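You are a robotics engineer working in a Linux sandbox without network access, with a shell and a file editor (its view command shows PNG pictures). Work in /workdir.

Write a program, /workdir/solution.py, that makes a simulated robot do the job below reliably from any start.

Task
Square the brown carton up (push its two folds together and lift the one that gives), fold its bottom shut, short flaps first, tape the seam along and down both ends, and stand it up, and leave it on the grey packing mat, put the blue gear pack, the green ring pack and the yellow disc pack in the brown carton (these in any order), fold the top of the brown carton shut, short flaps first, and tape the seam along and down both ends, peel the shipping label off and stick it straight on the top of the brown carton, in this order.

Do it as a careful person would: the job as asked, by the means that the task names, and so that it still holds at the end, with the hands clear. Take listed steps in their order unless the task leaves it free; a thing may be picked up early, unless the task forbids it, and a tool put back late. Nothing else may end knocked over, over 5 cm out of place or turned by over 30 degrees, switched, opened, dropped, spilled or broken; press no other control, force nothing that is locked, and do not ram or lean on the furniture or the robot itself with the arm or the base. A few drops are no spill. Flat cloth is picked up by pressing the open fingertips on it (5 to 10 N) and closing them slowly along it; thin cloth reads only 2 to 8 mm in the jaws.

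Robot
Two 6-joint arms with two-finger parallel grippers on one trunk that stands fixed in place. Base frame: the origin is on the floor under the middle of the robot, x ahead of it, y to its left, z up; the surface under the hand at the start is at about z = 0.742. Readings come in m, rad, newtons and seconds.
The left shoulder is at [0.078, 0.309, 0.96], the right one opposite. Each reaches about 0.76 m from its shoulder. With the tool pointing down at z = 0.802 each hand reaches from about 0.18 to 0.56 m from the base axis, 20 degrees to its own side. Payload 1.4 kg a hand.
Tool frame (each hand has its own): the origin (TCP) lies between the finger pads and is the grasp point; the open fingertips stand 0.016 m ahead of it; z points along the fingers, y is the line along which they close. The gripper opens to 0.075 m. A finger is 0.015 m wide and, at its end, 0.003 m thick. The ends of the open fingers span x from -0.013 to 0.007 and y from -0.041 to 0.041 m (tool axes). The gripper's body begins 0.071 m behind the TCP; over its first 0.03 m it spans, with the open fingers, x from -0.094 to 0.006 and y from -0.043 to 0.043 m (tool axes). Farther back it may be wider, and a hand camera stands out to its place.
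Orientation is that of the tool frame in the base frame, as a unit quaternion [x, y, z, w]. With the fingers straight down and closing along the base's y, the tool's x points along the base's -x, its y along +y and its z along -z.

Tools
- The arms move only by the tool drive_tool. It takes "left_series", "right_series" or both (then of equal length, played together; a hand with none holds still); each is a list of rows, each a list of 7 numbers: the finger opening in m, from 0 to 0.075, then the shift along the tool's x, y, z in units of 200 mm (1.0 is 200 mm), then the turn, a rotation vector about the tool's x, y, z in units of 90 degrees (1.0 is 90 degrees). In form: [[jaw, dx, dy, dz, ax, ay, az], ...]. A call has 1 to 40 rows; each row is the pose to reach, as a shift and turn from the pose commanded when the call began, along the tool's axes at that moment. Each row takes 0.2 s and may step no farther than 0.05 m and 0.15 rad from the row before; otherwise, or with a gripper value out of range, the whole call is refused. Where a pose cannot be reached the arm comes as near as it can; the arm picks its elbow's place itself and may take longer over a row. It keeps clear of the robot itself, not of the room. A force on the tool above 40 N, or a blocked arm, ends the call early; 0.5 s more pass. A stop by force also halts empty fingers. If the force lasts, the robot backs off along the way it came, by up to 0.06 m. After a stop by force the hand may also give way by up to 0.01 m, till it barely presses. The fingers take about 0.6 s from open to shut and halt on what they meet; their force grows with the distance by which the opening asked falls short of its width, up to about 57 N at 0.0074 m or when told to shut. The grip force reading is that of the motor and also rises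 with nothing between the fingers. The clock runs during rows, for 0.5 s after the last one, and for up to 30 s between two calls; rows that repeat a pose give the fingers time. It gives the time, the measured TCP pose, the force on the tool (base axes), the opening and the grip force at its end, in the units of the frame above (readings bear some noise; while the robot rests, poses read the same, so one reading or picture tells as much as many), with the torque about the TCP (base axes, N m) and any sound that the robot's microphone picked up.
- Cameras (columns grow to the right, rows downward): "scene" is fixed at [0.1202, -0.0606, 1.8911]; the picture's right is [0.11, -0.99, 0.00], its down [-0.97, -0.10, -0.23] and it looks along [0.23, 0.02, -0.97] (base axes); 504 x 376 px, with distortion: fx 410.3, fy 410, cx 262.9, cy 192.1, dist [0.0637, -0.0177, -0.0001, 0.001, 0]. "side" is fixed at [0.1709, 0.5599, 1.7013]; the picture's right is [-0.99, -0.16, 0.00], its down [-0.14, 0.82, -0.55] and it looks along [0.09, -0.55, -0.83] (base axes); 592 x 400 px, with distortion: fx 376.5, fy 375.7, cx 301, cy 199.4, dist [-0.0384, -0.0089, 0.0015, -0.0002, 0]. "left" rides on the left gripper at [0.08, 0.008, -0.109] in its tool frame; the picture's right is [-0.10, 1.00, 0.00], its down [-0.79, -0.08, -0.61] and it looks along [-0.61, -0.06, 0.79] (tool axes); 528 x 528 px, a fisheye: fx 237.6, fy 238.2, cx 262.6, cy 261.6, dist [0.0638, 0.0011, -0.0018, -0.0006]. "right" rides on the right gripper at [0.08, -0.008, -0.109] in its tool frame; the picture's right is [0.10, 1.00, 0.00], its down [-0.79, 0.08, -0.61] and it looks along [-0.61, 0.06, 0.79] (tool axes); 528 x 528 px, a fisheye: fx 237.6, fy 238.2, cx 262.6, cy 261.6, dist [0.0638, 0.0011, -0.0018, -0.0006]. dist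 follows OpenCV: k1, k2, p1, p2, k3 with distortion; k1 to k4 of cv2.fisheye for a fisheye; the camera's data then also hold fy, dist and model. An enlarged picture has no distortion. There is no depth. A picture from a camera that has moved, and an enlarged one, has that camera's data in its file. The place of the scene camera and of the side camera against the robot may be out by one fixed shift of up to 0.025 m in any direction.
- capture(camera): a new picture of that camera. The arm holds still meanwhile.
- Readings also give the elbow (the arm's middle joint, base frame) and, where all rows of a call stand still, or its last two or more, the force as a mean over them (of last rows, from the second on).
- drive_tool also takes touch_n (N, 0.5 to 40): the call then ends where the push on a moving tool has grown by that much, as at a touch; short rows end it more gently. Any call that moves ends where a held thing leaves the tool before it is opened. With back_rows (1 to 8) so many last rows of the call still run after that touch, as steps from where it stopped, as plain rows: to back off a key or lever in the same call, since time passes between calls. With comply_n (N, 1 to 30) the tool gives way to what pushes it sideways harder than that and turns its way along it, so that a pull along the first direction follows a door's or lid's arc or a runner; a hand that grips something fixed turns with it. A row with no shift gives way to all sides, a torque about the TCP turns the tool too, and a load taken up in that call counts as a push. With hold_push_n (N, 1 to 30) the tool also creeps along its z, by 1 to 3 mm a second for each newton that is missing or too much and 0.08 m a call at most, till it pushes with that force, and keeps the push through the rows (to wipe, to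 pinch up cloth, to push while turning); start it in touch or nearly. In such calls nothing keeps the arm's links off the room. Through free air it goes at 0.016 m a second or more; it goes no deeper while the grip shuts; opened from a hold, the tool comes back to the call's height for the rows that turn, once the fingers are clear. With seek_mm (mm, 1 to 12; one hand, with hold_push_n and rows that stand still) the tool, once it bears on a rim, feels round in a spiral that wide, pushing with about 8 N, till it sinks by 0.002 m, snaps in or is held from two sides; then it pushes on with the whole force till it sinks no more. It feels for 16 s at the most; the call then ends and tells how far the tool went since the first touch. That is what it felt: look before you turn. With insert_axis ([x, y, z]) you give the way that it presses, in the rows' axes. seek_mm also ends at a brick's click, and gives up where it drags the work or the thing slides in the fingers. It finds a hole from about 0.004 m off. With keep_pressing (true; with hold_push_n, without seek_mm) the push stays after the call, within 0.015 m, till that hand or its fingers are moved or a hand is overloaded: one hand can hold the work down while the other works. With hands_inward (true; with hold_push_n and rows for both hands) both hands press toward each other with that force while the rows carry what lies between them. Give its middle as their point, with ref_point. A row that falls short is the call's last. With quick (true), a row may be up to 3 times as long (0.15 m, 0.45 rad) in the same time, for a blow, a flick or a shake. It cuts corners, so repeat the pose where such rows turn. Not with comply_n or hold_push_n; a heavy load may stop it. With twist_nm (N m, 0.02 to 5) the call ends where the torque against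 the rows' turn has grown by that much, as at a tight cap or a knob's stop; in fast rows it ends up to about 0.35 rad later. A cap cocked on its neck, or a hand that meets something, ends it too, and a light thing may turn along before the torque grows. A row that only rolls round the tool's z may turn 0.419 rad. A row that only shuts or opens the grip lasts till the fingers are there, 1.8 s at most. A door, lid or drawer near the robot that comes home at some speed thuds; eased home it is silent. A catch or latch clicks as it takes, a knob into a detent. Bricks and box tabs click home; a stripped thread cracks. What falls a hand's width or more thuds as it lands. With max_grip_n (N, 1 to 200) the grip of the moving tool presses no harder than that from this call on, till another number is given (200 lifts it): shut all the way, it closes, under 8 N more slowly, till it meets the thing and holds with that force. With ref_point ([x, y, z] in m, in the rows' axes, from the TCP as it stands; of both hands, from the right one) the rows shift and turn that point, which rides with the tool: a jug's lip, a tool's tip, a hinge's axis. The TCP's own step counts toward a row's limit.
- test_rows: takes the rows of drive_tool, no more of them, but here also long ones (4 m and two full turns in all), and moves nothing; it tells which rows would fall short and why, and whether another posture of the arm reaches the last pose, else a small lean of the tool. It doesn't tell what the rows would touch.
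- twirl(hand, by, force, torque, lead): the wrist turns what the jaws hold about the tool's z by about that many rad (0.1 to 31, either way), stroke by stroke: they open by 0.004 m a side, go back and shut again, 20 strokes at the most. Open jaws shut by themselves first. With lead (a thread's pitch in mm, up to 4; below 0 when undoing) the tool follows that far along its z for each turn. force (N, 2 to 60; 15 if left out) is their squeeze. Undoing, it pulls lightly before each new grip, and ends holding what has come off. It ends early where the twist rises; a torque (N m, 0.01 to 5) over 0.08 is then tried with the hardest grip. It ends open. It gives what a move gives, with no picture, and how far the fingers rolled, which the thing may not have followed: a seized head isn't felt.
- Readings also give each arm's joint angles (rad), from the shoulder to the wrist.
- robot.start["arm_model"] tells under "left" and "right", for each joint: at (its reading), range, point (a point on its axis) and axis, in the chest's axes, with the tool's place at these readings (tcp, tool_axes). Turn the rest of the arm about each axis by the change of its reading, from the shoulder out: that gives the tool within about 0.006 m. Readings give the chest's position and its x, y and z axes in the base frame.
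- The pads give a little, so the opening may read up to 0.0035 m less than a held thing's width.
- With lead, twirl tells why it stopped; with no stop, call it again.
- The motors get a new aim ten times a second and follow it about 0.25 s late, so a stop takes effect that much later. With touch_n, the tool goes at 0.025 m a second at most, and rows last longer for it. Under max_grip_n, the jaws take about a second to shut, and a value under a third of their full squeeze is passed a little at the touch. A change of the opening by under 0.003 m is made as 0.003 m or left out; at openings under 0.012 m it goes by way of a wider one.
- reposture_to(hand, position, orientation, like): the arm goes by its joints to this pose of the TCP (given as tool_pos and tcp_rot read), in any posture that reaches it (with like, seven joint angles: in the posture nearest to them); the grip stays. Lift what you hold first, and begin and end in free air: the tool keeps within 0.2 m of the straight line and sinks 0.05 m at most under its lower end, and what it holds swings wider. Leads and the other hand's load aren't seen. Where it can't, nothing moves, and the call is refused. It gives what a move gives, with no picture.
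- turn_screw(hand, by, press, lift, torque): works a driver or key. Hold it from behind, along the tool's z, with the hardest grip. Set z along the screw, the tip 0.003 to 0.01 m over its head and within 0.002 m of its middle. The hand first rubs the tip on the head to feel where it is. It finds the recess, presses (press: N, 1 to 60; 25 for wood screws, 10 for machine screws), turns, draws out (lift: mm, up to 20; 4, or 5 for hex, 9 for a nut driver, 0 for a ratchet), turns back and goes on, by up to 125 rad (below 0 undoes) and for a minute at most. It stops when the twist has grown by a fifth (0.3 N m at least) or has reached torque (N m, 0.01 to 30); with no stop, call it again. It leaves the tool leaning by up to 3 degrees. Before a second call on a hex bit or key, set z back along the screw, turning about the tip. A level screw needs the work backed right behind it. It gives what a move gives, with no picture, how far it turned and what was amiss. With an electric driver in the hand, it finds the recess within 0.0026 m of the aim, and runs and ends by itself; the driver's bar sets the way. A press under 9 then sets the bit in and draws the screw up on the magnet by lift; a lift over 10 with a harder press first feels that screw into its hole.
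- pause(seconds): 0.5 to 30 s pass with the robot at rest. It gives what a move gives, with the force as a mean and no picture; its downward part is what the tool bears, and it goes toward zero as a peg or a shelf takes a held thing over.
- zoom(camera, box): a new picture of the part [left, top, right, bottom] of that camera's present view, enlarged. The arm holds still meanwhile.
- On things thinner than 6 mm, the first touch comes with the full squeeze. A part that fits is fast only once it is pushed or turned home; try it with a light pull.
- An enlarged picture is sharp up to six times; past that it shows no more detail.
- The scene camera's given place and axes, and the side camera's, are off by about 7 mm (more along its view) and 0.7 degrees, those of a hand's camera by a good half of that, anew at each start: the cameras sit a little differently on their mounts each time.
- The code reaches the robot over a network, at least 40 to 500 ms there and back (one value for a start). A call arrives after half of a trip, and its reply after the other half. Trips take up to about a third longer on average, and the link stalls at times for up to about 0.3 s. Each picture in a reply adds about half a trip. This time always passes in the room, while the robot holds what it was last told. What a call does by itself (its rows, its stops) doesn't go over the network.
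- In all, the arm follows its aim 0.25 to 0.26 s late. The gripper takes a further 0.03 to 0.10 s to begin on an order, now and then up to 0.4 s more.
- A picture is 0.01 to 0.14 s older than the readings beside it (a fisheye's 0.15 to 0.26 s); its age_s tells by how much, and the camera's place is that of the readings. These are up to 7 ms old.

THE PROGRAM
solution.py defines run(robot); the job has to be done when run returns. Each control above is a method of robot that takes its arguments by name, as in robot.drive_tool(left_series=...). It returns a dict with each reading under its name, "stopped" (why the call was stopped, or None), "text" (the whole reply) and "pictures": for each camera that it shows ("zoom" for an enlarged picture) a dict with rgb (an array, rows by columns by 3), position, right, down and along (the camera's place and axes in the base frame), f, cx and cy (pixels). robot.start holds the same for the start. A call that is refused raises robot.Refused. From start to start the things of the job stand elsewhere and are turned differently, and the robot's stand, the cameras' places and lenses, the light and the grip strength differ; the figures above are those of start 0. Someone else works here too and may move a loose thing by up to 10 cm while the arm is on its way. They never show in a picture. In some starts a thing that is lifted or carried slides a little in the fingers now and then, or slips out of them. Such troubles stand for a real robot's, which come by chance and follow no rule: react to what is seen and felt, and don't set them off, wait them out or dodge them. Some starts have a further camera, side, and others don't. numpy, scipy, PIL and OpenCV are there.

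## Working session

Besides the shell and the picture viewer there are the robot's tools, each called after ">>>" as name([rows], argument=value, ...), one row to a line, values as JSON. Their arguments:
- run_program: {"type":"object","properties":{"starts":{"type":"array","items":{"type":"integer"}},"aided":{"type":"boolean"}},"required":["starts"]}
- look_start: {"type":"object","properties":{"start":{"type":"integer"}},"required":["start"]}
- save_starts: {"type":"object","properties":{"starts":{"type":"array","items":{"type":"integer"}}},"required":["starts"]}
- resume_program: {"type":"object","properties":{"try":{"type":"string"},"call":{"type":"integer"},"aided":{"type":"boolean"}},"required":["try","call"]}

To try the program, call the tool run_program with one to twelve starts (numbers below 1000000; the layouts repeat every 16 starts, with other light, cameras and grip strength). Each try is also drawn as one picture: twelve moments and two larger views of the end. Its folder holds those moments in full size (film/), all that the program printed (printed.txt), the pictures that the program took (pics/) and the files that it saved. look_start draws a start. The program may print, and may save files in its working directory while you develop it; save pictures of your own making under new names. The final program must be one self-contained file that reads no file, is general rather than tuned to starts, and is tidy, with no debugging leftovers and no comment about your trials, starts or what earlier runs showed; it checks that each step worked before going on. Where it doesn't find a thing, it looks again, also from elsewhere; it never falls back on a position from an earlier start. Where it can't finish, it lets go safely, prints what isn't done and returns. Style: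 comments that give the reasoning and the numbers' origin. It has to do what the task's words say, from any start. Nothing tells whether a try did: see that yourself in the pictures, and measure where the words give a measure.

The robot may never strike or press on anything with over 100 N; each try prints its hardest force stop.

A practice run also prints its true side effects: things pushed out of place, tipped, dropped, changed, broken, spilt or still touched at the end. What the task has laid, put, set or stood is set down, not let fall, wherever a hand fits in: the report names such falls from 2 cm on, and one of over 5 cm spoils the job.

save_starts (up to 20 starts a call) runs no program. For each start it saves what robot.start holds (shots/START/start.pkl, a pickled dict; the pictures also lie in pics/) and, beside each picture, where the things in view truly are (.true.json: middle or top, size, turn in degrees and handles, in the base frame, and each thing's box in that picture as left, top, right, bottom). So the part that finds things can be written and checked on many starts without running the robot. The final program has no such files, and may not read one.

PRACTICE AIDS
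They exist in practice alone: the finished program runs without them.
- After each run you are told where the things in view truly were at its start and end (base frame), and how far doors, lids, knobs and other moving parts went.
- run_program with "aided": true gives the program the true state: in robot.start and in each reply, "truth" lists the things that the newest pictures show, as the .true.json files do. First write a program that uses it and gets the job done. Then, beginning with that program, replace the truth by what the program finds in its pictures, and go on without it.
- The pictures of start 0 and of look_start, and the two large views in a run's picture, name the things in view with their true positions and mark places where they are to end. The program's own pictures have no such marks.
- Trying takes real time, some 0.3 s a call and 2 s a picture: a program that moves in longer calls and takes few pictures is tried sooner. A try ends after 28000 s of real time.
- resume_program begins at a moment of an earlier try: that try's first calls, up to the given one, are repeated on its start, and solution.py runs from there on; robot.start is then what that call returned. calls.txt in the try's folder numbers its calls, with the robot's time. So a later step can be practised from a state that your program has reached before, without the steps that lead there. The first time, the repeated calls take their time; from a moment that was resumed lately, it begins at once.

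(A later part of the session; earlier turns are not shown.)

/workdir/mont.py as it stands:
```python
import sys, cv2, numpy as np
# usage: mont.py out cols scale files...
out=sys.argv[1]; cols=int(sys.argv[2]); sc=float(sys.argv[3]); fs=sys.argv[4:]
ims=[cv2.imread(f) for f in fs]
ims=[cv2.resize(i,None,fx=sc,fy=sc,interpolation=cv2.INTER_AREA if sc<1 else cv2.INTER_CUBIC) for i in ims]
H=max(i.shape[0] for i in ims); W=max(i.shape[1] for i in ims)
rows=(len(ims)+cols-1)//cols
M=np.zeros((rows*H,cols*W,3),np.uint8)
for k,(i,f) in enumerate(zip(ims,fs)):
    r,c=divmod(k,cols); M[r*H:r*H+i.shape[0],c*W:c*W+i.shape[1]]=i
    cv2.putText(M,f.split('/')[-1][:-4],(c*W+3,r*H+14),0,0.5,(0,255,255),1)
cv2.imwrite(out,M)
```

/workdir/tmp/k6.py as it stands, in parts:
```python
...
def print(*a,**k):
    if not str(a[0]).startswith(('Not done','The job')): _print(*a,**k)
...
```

```bash
cd /workdir; ls runs | grep '^111'; ls runs/111_start98/pics | head -60; cat exp/h2.py; grep -n "def " prog/p5_carton.py
```

```text
111_start102
111_start108
111_start110
111_start20
111_start34
111_start39
111_start55
111_start98
000_left.json
000_left.png
000_right.json
000_right.png
000_scene.json
000_scene.png
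000_side.json
000_side.png
006_right.json
006_right.png
007_right.json
007_right.png
009_right.json
009_right.png
012_right.json
012_right.png
014_right.json
014_right.png
017_right.json
017_right.png
019_right.json
019_right.png
023_left.json
023_left.png
026_left.json
026_left.png
028_left.json
028_left.png
031_left.json
031_left.png
033_left.json
033_left.png
035_left.json
035_left.png
038_left.json
038_left.png
040_left.json
040_left.png
043_left.json
043_left.png
045_left.json
045_left.png
048_right.json
048_right.png
050_left.json
050_left.png
053_right.json
053_right.png
057_left.json
057_left.png
068_left.json
068_left.png
078_left.json
078_left.png
082_right.json
082_right.png
092_left.json
092_left.png
095_right.json
095_right.png
def run(robot):
    global LEVEL, first_of; LEVEL=1; TRACE[:]=[6,'b','t']; to_file(); STOP[0]=4; capped(3, 600); PROBE[0]=1
    spy = Spy(robot); job = Job(spy)
    try:
        job.work(); rig = job.rig; pack = job.packs[1 + (len(job.views) + int(robot.start['left_tool_pos'][0] * 1e4)) % 2 * -1]
        for a in rig.arms: rig.park(a)
        job.see_pack(pack); spots = free_spots(rig, pack)[0]; old = Rig.plan
        def plan(self, arm, what, make, ranges, *a, **k):
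            if what.startswith('bring'):
                for s in (1, -1):
                    ranges[3] = (19 * s, 20 * s)[::s]
                    try: return old(self, arm, what, make, ranges, *a, **k)
                    except Mishap as e: last = e
                raise last
            return old(self, arm, what, make, ranges, *a, **k)
        Rig.plan = plan; sd = set_down
        def set_down2(rig, arm, goal, *a):
            print('END held gap %.1f' % (arm.gap * 1e3), fmt(np.degrees(twist_between(goal, arm.pose @ arm.load)[3:]), 1)); sd(rig, arm, goal, *a)
        globals()['set_down'] = set_down2
        bring_pack(rig, pack, spots); was = pack.pose; job.see_pack(pack); print('END brought', pack.name, '%.2f' % pack.share, fmt(place(pack.pose) - place(was)))
    except (Enough, Mishap) as e: print('END', e)
    except Exception:
        import traceback; print('END', traceback.format_exc()[-600:])
6:def see_carton(rig, carton, shift=0.008, yaw=4, shear=3, scan=(), others=()):
13:def check_carton(rig, arm, carton):
27:def pinch(rig, arm, way):
38:def toward_leaflet(rig, carton, feet):
45:def slide_flat(rig, carton, goal):
51:    def grip(arm, feet, quarters, offset, choosy):
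60:        def make(azimuth, tilt, roll):
73:    def plan(option):
102:def plan_squaring(rig, carton, enough=0):
112:    def make_pin(along, azimuth, tilt, roll):
131:    def make_lift(across, azimuth, tilt):
140:def opens(rig, carton, wall, angle):
152:def square_up(rig, carton, higher):
180:def stand_up(rig, carton, goal):
192:    def make(along, height, swing, ahead, behind, side):
218:def roll_over(rig, carton, goal):
230:    def grip(arm):
236:        def make(ahead, tilt, roll):
246:    def lead(part, squeeze, **options):
```

```bash
cd /workdir; cat prog/p5_carton.py
```

```text
# ---------------------------------------------------------------------------------------------------------
# Handling the carton
# ---------------------------------------------------------------------------------------------------------
def see_carton(rig, carton, shift=0.008, yaw=4, shear=3, scan=(), others=()):
    views = see(rig, carton, rig.arms, shift, yaw, np.r_[shear, np.full(8, 2)], scan, others)
    if carton.standing and carton.pose[1, 0] > 0:       # the front is the long wall that faces the robot
        vars(carton).update(vars(carton.half_turned()))
    return views


def check_carton(rig, arm, carton):
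    """A last look from where the hand waits, since someone may have moved the carton meanwhile. From so near, little
    of it may show, so it counts as moved only if it fits clearly better elsewhere."""
    views, here, there, loose = [take_view(rig, arm)], copy.copy(carton), copy.copy(carton), np.full(9, 2)
    here.fit(views, np.r_[on_table(0.002, 1), loose], reaches=(8, 5, 3))
    merit = here.merit(views)
    checked(rig, carton, here, views, merit)  #dev
    if merit < 0.45:
        there.fit(views, np.r_[on_table(0.05, 10), loose], (1000, 400, 400, 400), (12, 8, 5, 3))
        note('      elsewhere %.2f' % there.merit(views), fmt(place(there.pose) - place(carton.pose)))  #dev
        if there.merit(views) > merit + 0.25 and norm(place(there.pose) - place(carton.pose)) > 0.015:
            raise Mishap("the carton is no longer where it was")


def pinch(rig, arm, way):
    """Closes on a flap at the second pose of the way, from where the hand waits at the first."""
    arm.point, opening = 0 * Z, arm.jaw
    rig.move({arm: way[1]}, step=0.012, rest=1)
    rig.set_jaw(arm, 0, max_grip_n=200)
    if not 0.0005 < arm.gap < 0.007:        # the card reads about 0.003
        rig.set_jaw(arm, opening)
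        rig.move({arm: way[0]})
        raise Mishap("the flap wasn't caught")


def toward_leaflet(rig, carton, feet):
    """By how much the carton, in these poses, comes too near the leaflet's foot. That lies 0.19 m behind the mat's
    middle and to the right of it."""
    corners = carry(inverse(rig.mat) @ feet @ inverse(carton.foot), carton.corners())
    return np.where(corners[..., 1] < 0.05, corners[..., 0] - 0.18, 0).max(1)


def slide_flat(rig, carton, goal):
    """Takes the flat carton between two fingertips, by its folds or its flaps' edges, and slides it toward the
    goal, turning it by 40 degrees at most. Pressed on from above, it would stick to the mat."""
    by = np.clip(wrap(heading(goal[:3, 0]) - carton.yaw), -40, 40)
    flanks = np.array([(x, y, -1) for x in (0, -1) for y in (-0.47, 0.47)]).T      # the shut fingers' edges

    def grip(arm, feet, quarters, offset, choosy):
        rightward, forward = (turn(Z, -90 * quarters) @ v for v in (X, Y))
        inward = -MIRROR[arm.name] * rightward
        spot = offset * forward - inward * (LONG_CREASE + FLAP if quarters % 2 else (LENGTH + WIDTH) / 2)
        low = spot[0] < -0.1        # the right part of the flat stands 5 mm off the mat
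        spot[2] = 0 if low else 0.0055
        track = np.vstack([carry(feet[0], spot - 0.016 * inward + [0.035 * Z, 0 * Z]), carry(feet, spot)])
        normals, ahead = axes(feet) @ inward, track[-1] - track[2]

        def make(azimuth, tilt, roll):
            R = attitude(heading(track[4] - ARM_BASE[arm.name]) + azimuth, tilt, roll)
            points = leading(R, normals[2])
            rise = rise_of(R, points)
            # The tip has to meet the low edge with its very end, or with a flank that doesn't hang over it.
            good = ((normals[::4] @ R @ flanks / (R @ flanks)[:, 2:]).max((1, 2)) < 0.3) & (rise < 0.0045 - 0.0025 * low)
            # A finger that is pushed along point first digs in where it touches the mat.
            firm = gripping(R, normals[0]) & gripping(R, normals[-1]) & (R[..., 2] @ ahead < 0.15 * norm(ahead) + 0.003)
            return only(good & (firm | (not choosy)), holding(track + rise[:, None, None] * Z, R[:, None], points[:, None])), points

        return *rig.plan(arm, "slide the carton", make, [(-140, 0, 140), (0, 25, 55), (-180, 180)],
                         dict.fromkeys((0, 1, 4, 6), {}), gap=0, but=["carton"], beside=FAR_AWAY), normals, 3 * normals - 1.5 * low * Z

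    def plan(option):
        choosy, share, quarters, offset = option
        feet = blend(carton.foot, flat_pose(*place(goal)[:2], carton.yaw + by, MAT_Z), np.linspace(0, share, 5)[:, None])
        excess = toward_leaflet(rig, carton, feet)
        feet = shifted(feet, -np.outer(np.maximum(excess - max(excess[0], 0), 0), X))
        return {arm: grip(arm, feet, quarters, offset, choosy) for arm in rig.arms}, feet[-1]

    askew = (carton.yaw + by / 2 + 90) / 90
    sides = sorted((n for n in range(-4, 5) if abs(n - askew) < 0.7), key=lambda n: abs(n - askew))
    grips, end = first_of(plan, list(itertools.product((True, False), (1, 0.5), sides, (0, -0.045, 0.045, -0.09, 0.09))))
    for arm, (way, arm.point, _, _) in grips.items():
        rig.travel(arm, way[0], 0)
        check_carton(rig, arm, carton)
        rig.settle(arm, way[1], step=0.012)
    rig.move({arm: shifted(way[2], 0.003 * normals[0]) for arm, (way, _, normals, _) in grips.items()},
             {arm: pushes[0] * Z for arm, (_, _, _, pushes) in grips.items()}, step=0.005)
    rig.move({arm: way[2:] for arm, (way, _, _, _) in grips.items()},
             {arm: pushes for arm, (_, _, _, pushes) in grips.items()}, step=0.01, least=3, rest=2)
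    for _ in range(2):      # friction holds the soft arms back along the carton's edges
        along = np.cross(Z, grips[rig.left][2][-1])
        behind = {arm: along * (along @ (carry(way[-1], arm.point) - arm.where())) for arm, (way, _, _, _) in grips.items()}
        note('   lag', *(fmt(b) + fmt(-arm.lag()) + fmt(arm.force, 1) for arm, b in behind.items()))  #dev
        if max(map(norm, behind.values())) > 0.004:
            rig.move({arm: shifted(arm.aim, lag) for arm, lag in behind.items()}, step=0.005, rest=1)
    rig.move({arm: shifted(way[-1], np.array([0 * Z, -0.01 * normals[-1], 0.04 * Z - 0.01 * normals[-1]]))
              for arm, (way, _, normals, _) in grips.items()}, {arm: np.zeros((3, 3)) for arm in grips}, least=2)
    carton.lay(*place(end)[:2], heading(end[:3, 0]), False)


def plan_squaring(rig, carton, enough=0):
    """The lower long flap stands 4 mm proud of the short flap above it. The left fingertip pins that ledge
    while the right hand pushes the right fold in and lifts it. The creases spring back by about 50 degrees,
    so the walls are led on to their stop at 135. Gives each hand's way and the point of it that touches."""
    left, right = rig.arms
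    shear = carton.form[0]
    wall = carton.foot @ pose(-X * WIDTH / 2 * cosd(shear))     # under the middle of the front wall
    ledge = -SHORT_CREASE - FLAP
    swept = wall @ pose((-0.1, 0, 0.08)), vec(0.2, -ledge, 0.07)        # by the rising flaps

    def make_pin(along, azimuth, tilt, roll):
        # The tip slides in just over the lower flap, till it has pushed the edge of the upper one on by 3 mm.
        R = attitude(carton.yaw + azimuth, tilt, roll)
        points = leading(R, wall[:3, 1])
        spots = np.c_[along, 0 * along + ledge, 0.0045 + rise_of(R, points)]
        track = spots[:, None] + [(0, -0.018, 0.025), (0, -0.014, 0), (0, 0.003, 0)]
        return holding(carry(wall, track), R[:, None], points[:, None]), points

    pin = rig.plan(left, "pin the carton", make_pin, [(-0.03, 0.015, 0.022), (45, 65, 85), (35, 50, 56), (-105, -90, -75)],
                   {0: {}, 1: {}, 2: {"touched": [swept]}}, enough, gap=0, but=["carton"], beside=FAR_AWAY)

    # The lower one of the open right fingers slips under the fold and follows the right wall round its crease.
    angles = np.linspace(max(shear - 10, 0), 138, 15)
    radius = WIDTH - 0.012 - 0.0002 * np.minimum(angles, 90)
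    arc = np.c_[LENGTH / 2 + radius * cosd(angles), 0 * angles, 0.003 + radius * sind(angles)]
    arc = np.vstack([arc[0] + (0.03, 0, 0.025), arc[0] + X * 0.027, arc])

    lower = TIP - Y * (OPEN / 2 + 0.0015)

    def make_lift(across, azimuth, tilt):
        return [holding(carry(wall, across[:, None, None] * Y + arc), attitude(carton.yaw + azimuth, tilt, -90)[:, None], lower)]

    lift = rig.plan(right, "lift the fold", make_lift, [(-0.04, -0.025, 0), (110, 135, 140), (35, 45, 55)],
                    {0: {"but": ()}, 1: {}, 2: {}, 11: {}, 16: {}}, enough, gap=OPEN, but=["carton"],
                    beside=left.spheres(left.joints(pin[0][2])[0], 0))
    return pin, (*lift, lower), wall, angles


def opens(rig, carton, wall, angle):
    """Whether the walls have opened to this angle. If the pin doesn't hold, the carton tips as a whole or stays flat."""
    views, flat, merits = [take_view(rig, arm) for arm in rig.arms], carton.sheared(2), []
    tipping = wall @ pose(-X * (LENGTH / 2 + 0.012), turn(Y, -0.4 * angle)) @ pose(X * LENGTH / 2) @ inverse(wall)
    for state, sd in ((carton.sheared(angle), np.r_[on_table(0.003, 1.5), 5]), (flat, np.r_[on_table(0.012, 4), 1]),
                      (flat.posed(tipping @ flat.pose), np.r_[0.012, 0.012, 0.006, np.radians([2, 2, 4]), 1])):
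        state.fit(views, np.r_[sd, np.full(8, 2)], reaches=(16, 10, 6, 4, 3))
        merits.append(state.merit(views))
    note('   opens', fmt(merits, 1, 2), brief(rig))  #dev
    return np.argmax(merits) == 0


def square_up(rig, carton, higher):
    """The pinning fingertip comes in `higher` than planned."""
    left, right = rig.arms
    (pin, left.point), (lift, right.point), wall, angles = plan_squaring(rig, carton)
    # Each of the four creases resists with some 0.2 N m more once it has yielded.
    pushes = np.interp(angles, (20, 90), (0, 5))[:, None] * np.c_[-sind(angles), 0 * angles, cosd(angles)] @ axes(wall).T
    rig.travel(right, lift[0], OPEN)
    rig.travel(left, pin[0], 0)
    for arm in right, left:
        check_carton(rig, arm, carton)
    pin_probe(rig, pin, wall)  #dev
    rig.settle(left, hovering(pin[1], higher), step=0.012)
    rig.shift(left, place(pin[2]) - place(pin[1]), step=0.004)
    rig.move({left: shifted(pin[2], -Z * 0.002)}, {left: 2 * wall[:3, 1] - 8 * Z}, least=4, rest=1)
    pin_seen(rig, pin, wall, higher)  #dev
    rig.settle(right, lift[1], step=0.012)
    rig.move({right: lift[2:6]}, {right: pushes[:4]}, step=0.005, rest=1)
    back = [2, 1, 0]
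    if carton.angle("shear") > 15 or opens(rig, carton, wall, angles[3]):
        vars(carton).update(vars(carton.sheared(84)))
        rig.move({right: lift[6:]}, {right: pushes[4:]}, step=0.008, rest=6)
        watch(rig, right, left)  #dev
        back = [k for k in range(13, -1, -1) if angles[k] > 65]
    rig.move({right: lift[2:][back]}, {right: 0 * Z}, step=0.012)
    rig.move({left: [pin[2], pin[0]], right: [right.aim, shifted(right.aim, wall[:3, 0] * 0.03)]},
             {left: np.zeros((2, 3))}, least=2)


def stand_up(rig, carton, goal):
    """The right hand pinches the upper long flap, carries the lying carton to the goal and swings it up onto its
    far end. The wrist can't make the whole quarter turn, so the hand begins ahead of the flap. In the air the
    carton's weight bends that flap by some 11 degrees; it lands on its front edge and is tipped upright on that."""
    arm = rig.right
    edge = vec(0, -WIDTH / 2 - THICK, -LONG_CREASE - (THICK / 2 if carton.form[5] > 45 else FLAP))
    angles, lifts = vec(0, 15, 35, 55, 70, 70, 80, 90), vec(0, 0.02, 0.035, 0.035, 0.03, 0, 0, 0)
    edges = blend(carton.foot @ pose(-Y * edge[2]), goal @ pose(Y * edge[1]), vec(0, 0.05, 0.4, 0.8, 1, 1, 1, 1)[:, None])
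    poses = edges @ pose(np.outer(lifts, Z), turn(X, 90 - angles)) @ pose(-edge)
    crease = vec(WIDTH / 2 * cosd(carton.form[0]), WIDTH / 2 + THICK / 2, LONG_CREASE)
    level = carton.pose @ pose(crease, turn(X, carton.form[3]))

    def make(along, height, swing, ahead, behind, side):
        grips = pose(np.c_[along, 0 * along, height], turn(Y, swing) @ turn(Z, (side > 0) * 180) @ DOWN)
        leads = (np.outer(ahead, (1, 0.8, 0.4, 0, 0, 0, 0, 0)) - np.outer(behind, (0, 0, 0, 0, 0, 0, 0.4, 1))
                 + (0, 3, 8, 12, 11, 8, 3, 0))
        ways = poses @ pose(crease, turn(X, -leads)) @ grips[:, None]
        first, back = pose(place(level @ grips), axes(ways[:, 0])), (FLAP + 0.026 - height)[:, None]
        return [np.concatenate([shifted(first, back * level[:3, 2])[:, None], first[:, None], ways,
                                shifted(ways[:, -1], back * (Z - 0.5 * goal[:3, 1]))[:, None]], 1)]

    way, = rig.plan(arm, "stand the carton up", make,
                    [(-0.05, 0.01, 0.07), (0.03, 0.042, 0.055), (-25, 0, 45), (15, 22, 32), (0, 2, 14), (-1, 1)],
                    {0: {}, 1: {"but": ()}, 3: {}, 6: {}, 9: {}, 10: {}}, gap=0.06, but=["carton"], beside=FAR_AWAY)
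    arm.point = 0 * Z
    rig.park(rig.left)
    rig.travel(arm, way[0], 0.06)
    check_carton(rig, arm, carton)
    pinch(rig, arm, way)
    rig.move({arm: way[2:7]}, step=0.012, rest=2)
    watch(rig, arm)  #dev
    rig.move({arm: way[7:-1]}, step=0.008, rest=2)
    watch(rig, arm)  #dev
    rig.set_jaw(arm, 0.04)
    rig.move({arm: way[-1]})
    carton.lay(*place(goal)[:2], heading(goal[:3, 0]), True)


def roll_over(rig, carton, goal):
    """Two fingertips squeeze the end walls of the half-shut carton at its centre of mass, 0.012 m toward its open
    end. They lift it and turn a quarter turn with it, its top away from the robot; their pads' friction is enough to
    take it along."""
    axle = pose(carry(carton.pose, (0.012 if carton.form[5] > 45 else -0.012) * Z), turn(Z, wrap(carton.yaw + 90, 180) - 90))
    corners = carry(inverse(axle), carton.corners())
    # The wrists can't make the whole turn; the mat tips the carton through the last 15 degrees.
    frames = blend(axle, goal, np.linspace(0, 1, 5)[:, None]) @ pose(0 * Z, turn(X, -np.linspace(0, 75, 5)))
    frames[:, 2, 3] = MAT_Z + 0.014 - (axes(frames) @ corners.T)[:, 2].min(1)
    frames = np.array([axle, *frames, frames[-1]])
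    frames[-1, 2, 3] = MAT_Z - 0.004 + corners[:, 1].max()

    def grip(arm):
        inward = -MIRROR[arm.name] * X
        walls, normals = frames @ pose(-inward * (LENGTH / 2 + THICK)), axes(frames) @ inward
        first, last = (shifted(walls[k], 0.02 * Z - 0.03 * normals[k]) for k in (0, -1))
        track = np.array([first, *walls, last])

        def make(ahead, tilt, roll):
            R = turn(X, ahead) @ attitude(heading(inward), tilt, roll)
            points = leading(R, inward)
            return only(gripping(R, inward) & (inward @ R[..., 2].T > 0.55), track @ holding(0 * Z, R, points)[:, None]), points

        checks = {k: {"touched": [(frames[np.clip(k - 1, 0, 6)], vec(LENGTH / 2 + THICK, 0.125, 0.125))]}
                  for k in (0, 1, 2, 4, 6, 7, 8)}
        return *rig.plan(arm, "roll the carton over", make, [(20, 65, 110), (33, 42, 50), (-180, 180)], checks,
                         gap=0, but=["carton"], beside=FAR_AWAY), normals

    def lead(part, squeeze, **options):
        rig.move({arm: way[1:-1][part] for arm, (way, _, _) in grips.items()},
                 {arm: squeeze * (inward[part] + 0.1 * Z) for arm, (_, _, inward) in grips.items()}, **options)
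        swung(rig)  #dev
        # Without the carton between them, the soft arms close in by 0.03 m.
        return norm(rig.left.where() - rig.right.where()) > LENGTH - 0.01

    grips = {arm: grip(arm) for arm in rig.arms}
    for arm, (way, arm.point, inward) in grips.items():
        rig.travel(arm, way[0], 0)
        check_carton(rig, arm, carton)
        rig.settle(arm, shifted(way[1], -0.008 * inward[0]), 0.002, step=0.012)
    lead(0, 1, step=0.004)
    held = (lead(0, 6, least=3, rest=1) and lead(1, 6, step=0.008) and lead(slice(2, 6), 6, least=5, rest=1)
            and lead(6, 6, step=0.006, rest=2))
    rig.move({arm: arm.aim for arm in grips}, dict.fromkeys(grips, 0 * Z), least=3)
    rig.move({arm: shifted(arm.aim, place(way[-1]) - place(way[-2])) for arm, (way, _, _) in grips.items()}, step=0.01)
    vars(carton).update(vars(carton.tumbled()[2 if carton.standing else 0]))
    carton.lay(*place(goal)[:2], heading(goal[:3, 0]), carton.standing)
    if not held:
        raise Mishap("the carton has slipped")
```

```bash
cd /workdir; for s in 98 34 110 39 55 102; do echo == $s; grep -nE "pin|opens|trouble|probe|END" runs/111_start$s/log.txt | cut -c1-260 | head -14; ls runs/111_start$s/pics | grep zoom | grep png | tr '\n' ' '; echo; done; grep -n -A22 "def pin_probe" prog/pz_dev.py; grep -n -A16 "def pin_seen" prog/pz_dev.py
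```

```text
== 98
24:END probe [-0.1 2.4] edge -98
27:END   pin [4.5 14.1 33.4] along -7 rise 3.9 higher 0.0 [446 -264 744] -108 t0 b
28:   opens [-0.03 -0.56 0.66] [456 -242 762] -108 t9 bbf=0 fbf=-0 lbf=1 rbf=-0 btf=0 ftf=-1 ltf=0
40:END probe [-0.6 2.0] edge -104
43:END   pin [4.1 6.8 23.2] along -7 rise 4.0 higher 2.0 [452 -253 744] -109 t0 b
44:   opens [-0.54 0.64 -0.41] [461 -238 744] -108 t0 bbf=0 fbf=1 lbf=-0 rbf=-0 btf=0 ftf=-0 ltf=0 rtf=0 rw=2
57:END probe [-0.7 1.8] edge -104
60:END   pin [3.3 14.6 26.6] along -11 rise 3.9 higher -2.0 [449 -252 744] -108 t0 b
61:   opens [-0.56 0.65 -0.38] [458 -235 744] -109 t0 bbf=0 fbf=0 lbf=0 rbf=0 btf=0 ftf=-0 ltf=0 rtf=0 rw=2
74:END probe [-0.6 2.1] edge -103
77:END   pin [2.5 11.9 25.6] along 6 rise 3.9 higher 0.0 [451 -247 744] -109 t0 b
78:   opens [-0.21 -0.71 -0.42] [459 -221 796] -106 t21 bbf=0 fbf=0 lbf=0 rbf=0 btf=0 ftf=0 ltf=0 rtf=0 rw=2
86:END time
116_zoom.png 174_zoom.png 234_zoom.png 286_zoom.png 
== 34
27:END probe [0.1 1.5] edge -98
28:END   pin [1.8 4.4 10.9] along -15 rise 3.9 higher 0.0 [448 -265 744] -108 t0 b
29:   opens [-0.42 -0.86 -0.62] [436 -248 822] -102 t37 bbf=0 fbf=-0 lbf=1 rbf=-0 btf=0 ftf=0 ltf=0 rw=2
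51:END time
121_zoom.png 
== 110
23:END probe [-1.6 -0.6] edge -78
24:END   pin [0.8 2.0 8.1] along -28 rise 5.1 higher 0.0 [426 -248 744] -106 t0 b
25:   opens [-0.47 -0.85 -0.66] [417 -232 818] -99 t36 bbf=0 fbf=-0 lbf=0 rbf=-0 btf=0 ftf=0 ltf=0 rtf=-0 rw=2
47:END time
092_zoom.png 
== 39
21:END probe [-1.6 -0.9] edge 47
22:END   pin [1.8 5.1 10.8] along 15 rise 4.6 higher 0.0 [516 -208 747] -102 t2 b
23:   opens [-0.27 -0.80 -0.58] [500 -192 822] -96 t38 bbf=0 fbf=-2 lbf=2 rbf=0 btf=0 ftf=0 ltf=0 rtf=-0 rw=2
38:END probe [-1.4 -0.4] edge 34
39:END   pin [0.1 0.5 3.2] along 15 rise 4.6 higher 2.0 [531 -207 747] -109 t1 b
40:   opens [-0.08 -0.77 -0.33] [531 -207 747] -109 t1 bbf=0 fbf=0 lbf=-0 rbf=0 btf=-1 ftf=0 ltf=-0 rtf=1 rw=22
47:END held gap 49.8 [-0 -0 -0]
49:END brought green pack 1.00 [2 -1 -1]
110_zoom.png 172_zoom.png 
== 55
25:END probe [-1.3 -0.5] edge 42
26:END   pin [-0.3 0.1 3.3] along 15 rise 4.6 higher 0.0 [521 -208 746] -104 t1 b
27:   opens [-0.05 -0.69 -0.45] [522 -193 776] -100 t15 bbf=0 fbf=-1 lbf=-0 rbf=0 btf=0 ftf=0 ltf=0 rtf=-0 rw=17
34:END held gap 52.5 [0 0 1]
36:END brought blue pack 1.00 [-4 -2 -0]
134_zoom.png 
== 102
27:END probe [-0.4 0.7] edge -111
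28:END   pin [0.8 -2.3 3.3] along -13 rise 4.2 higher 0.0 [460 -175 744] -112 t0 b
29:   opens [0.80 -0.67 0.13] [466 -172 744] -110 t0 bbf=-0 fbf=-0 lbf=0 rbf=-0 btf=0 ftf=0 ltf=0 rtf=-0 rw=2
36:END held gap 49.8 [0 0 -0]
38:END brought blue pack 1.00 [0 -4 -1]
110_zoom.png 
187:def pin_probe(rig, pin, wall):
188-    if SPY[0].fake or not PROBE[0]: return
189-    a = rig.left; rig.settle(a, pin[1], step=0.012); z = carry(pin[1], a.point)[2] - .0045; o = []
190-    for f in (3, 8):
191-        rig.move({a: hovering(pin[1], -.0065)}, {a: -f * Z}, least=3, rest=1); o.append(a.where()[2] - z)
192-    rig.move({a: hovering(pin[1], .006)}, {a: 0 * Z}, least=3)
193-    print('END probe', fmt(o, n=1), 'edge %.0f' % ((np.abs(carry(inverse(rig.mat), a.where())) - MAT_HALF)[0] * 1e3))
194-def pin_seen(rig, pin, wall, higher):
195-    if SPY[0].fake: return
196-    a = rig.left; d = (a.where() - carry(pin[2], a.point)) @ axes(wall) + .0045 * Z
197-    print('END' * PROBE[0] + '   pin', fmt(d, n=1), 'along %.0f rise %.1f higher %.1f' % (*(1e3 * carry(inverse(wall), carry(pin[2], a.point))[::2] - (0, 4.5)), higher * 1e3), shot(rig, 'left')[:24] if PROBE[0] else '')
198-    if PROBE[0]: zoom(rig, a, a.where(), .06)
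194:def pin_seen(rig, pin, wall, higher):
195-    if SPY[0].fake: return
196-    a = rig.left; d = (a.where() - carry(pin[2], a.point)) @ axes(wall) + .0045 * Z
197-    print('END' * PROBE[0] + '   pin', fmt(d, n=1), 'along %.0f rise %.1f higher %.1f' % (*(1e3 * carry(inverse(wall), carry(pin[2], a.point))[::2] - (0, 4.5)), higher * 1e3), shot(rig, 'left')[:24] if PROBE[0] else '')
198-    if PROBE[0]: zoom(rig, a, a.where(), .06)
```

```bash
cd /workdir; python3 mont.py tmp/a.png 3 0.9 runs/111_start98/pics/116_zoom.png runs/111_start98/pics/174_zoom.png runs/111_start34/pics/121_zoom.png runs/111_start110/pics/092_zoom.png runs/111_start39/pics/110_zoom.png runs/111_start55/pics/134_zoom.png; python3 -c "
from PIL import Image; print(Image.open('tmp/a.png').size)"
```

```text
(1425, 950)
```

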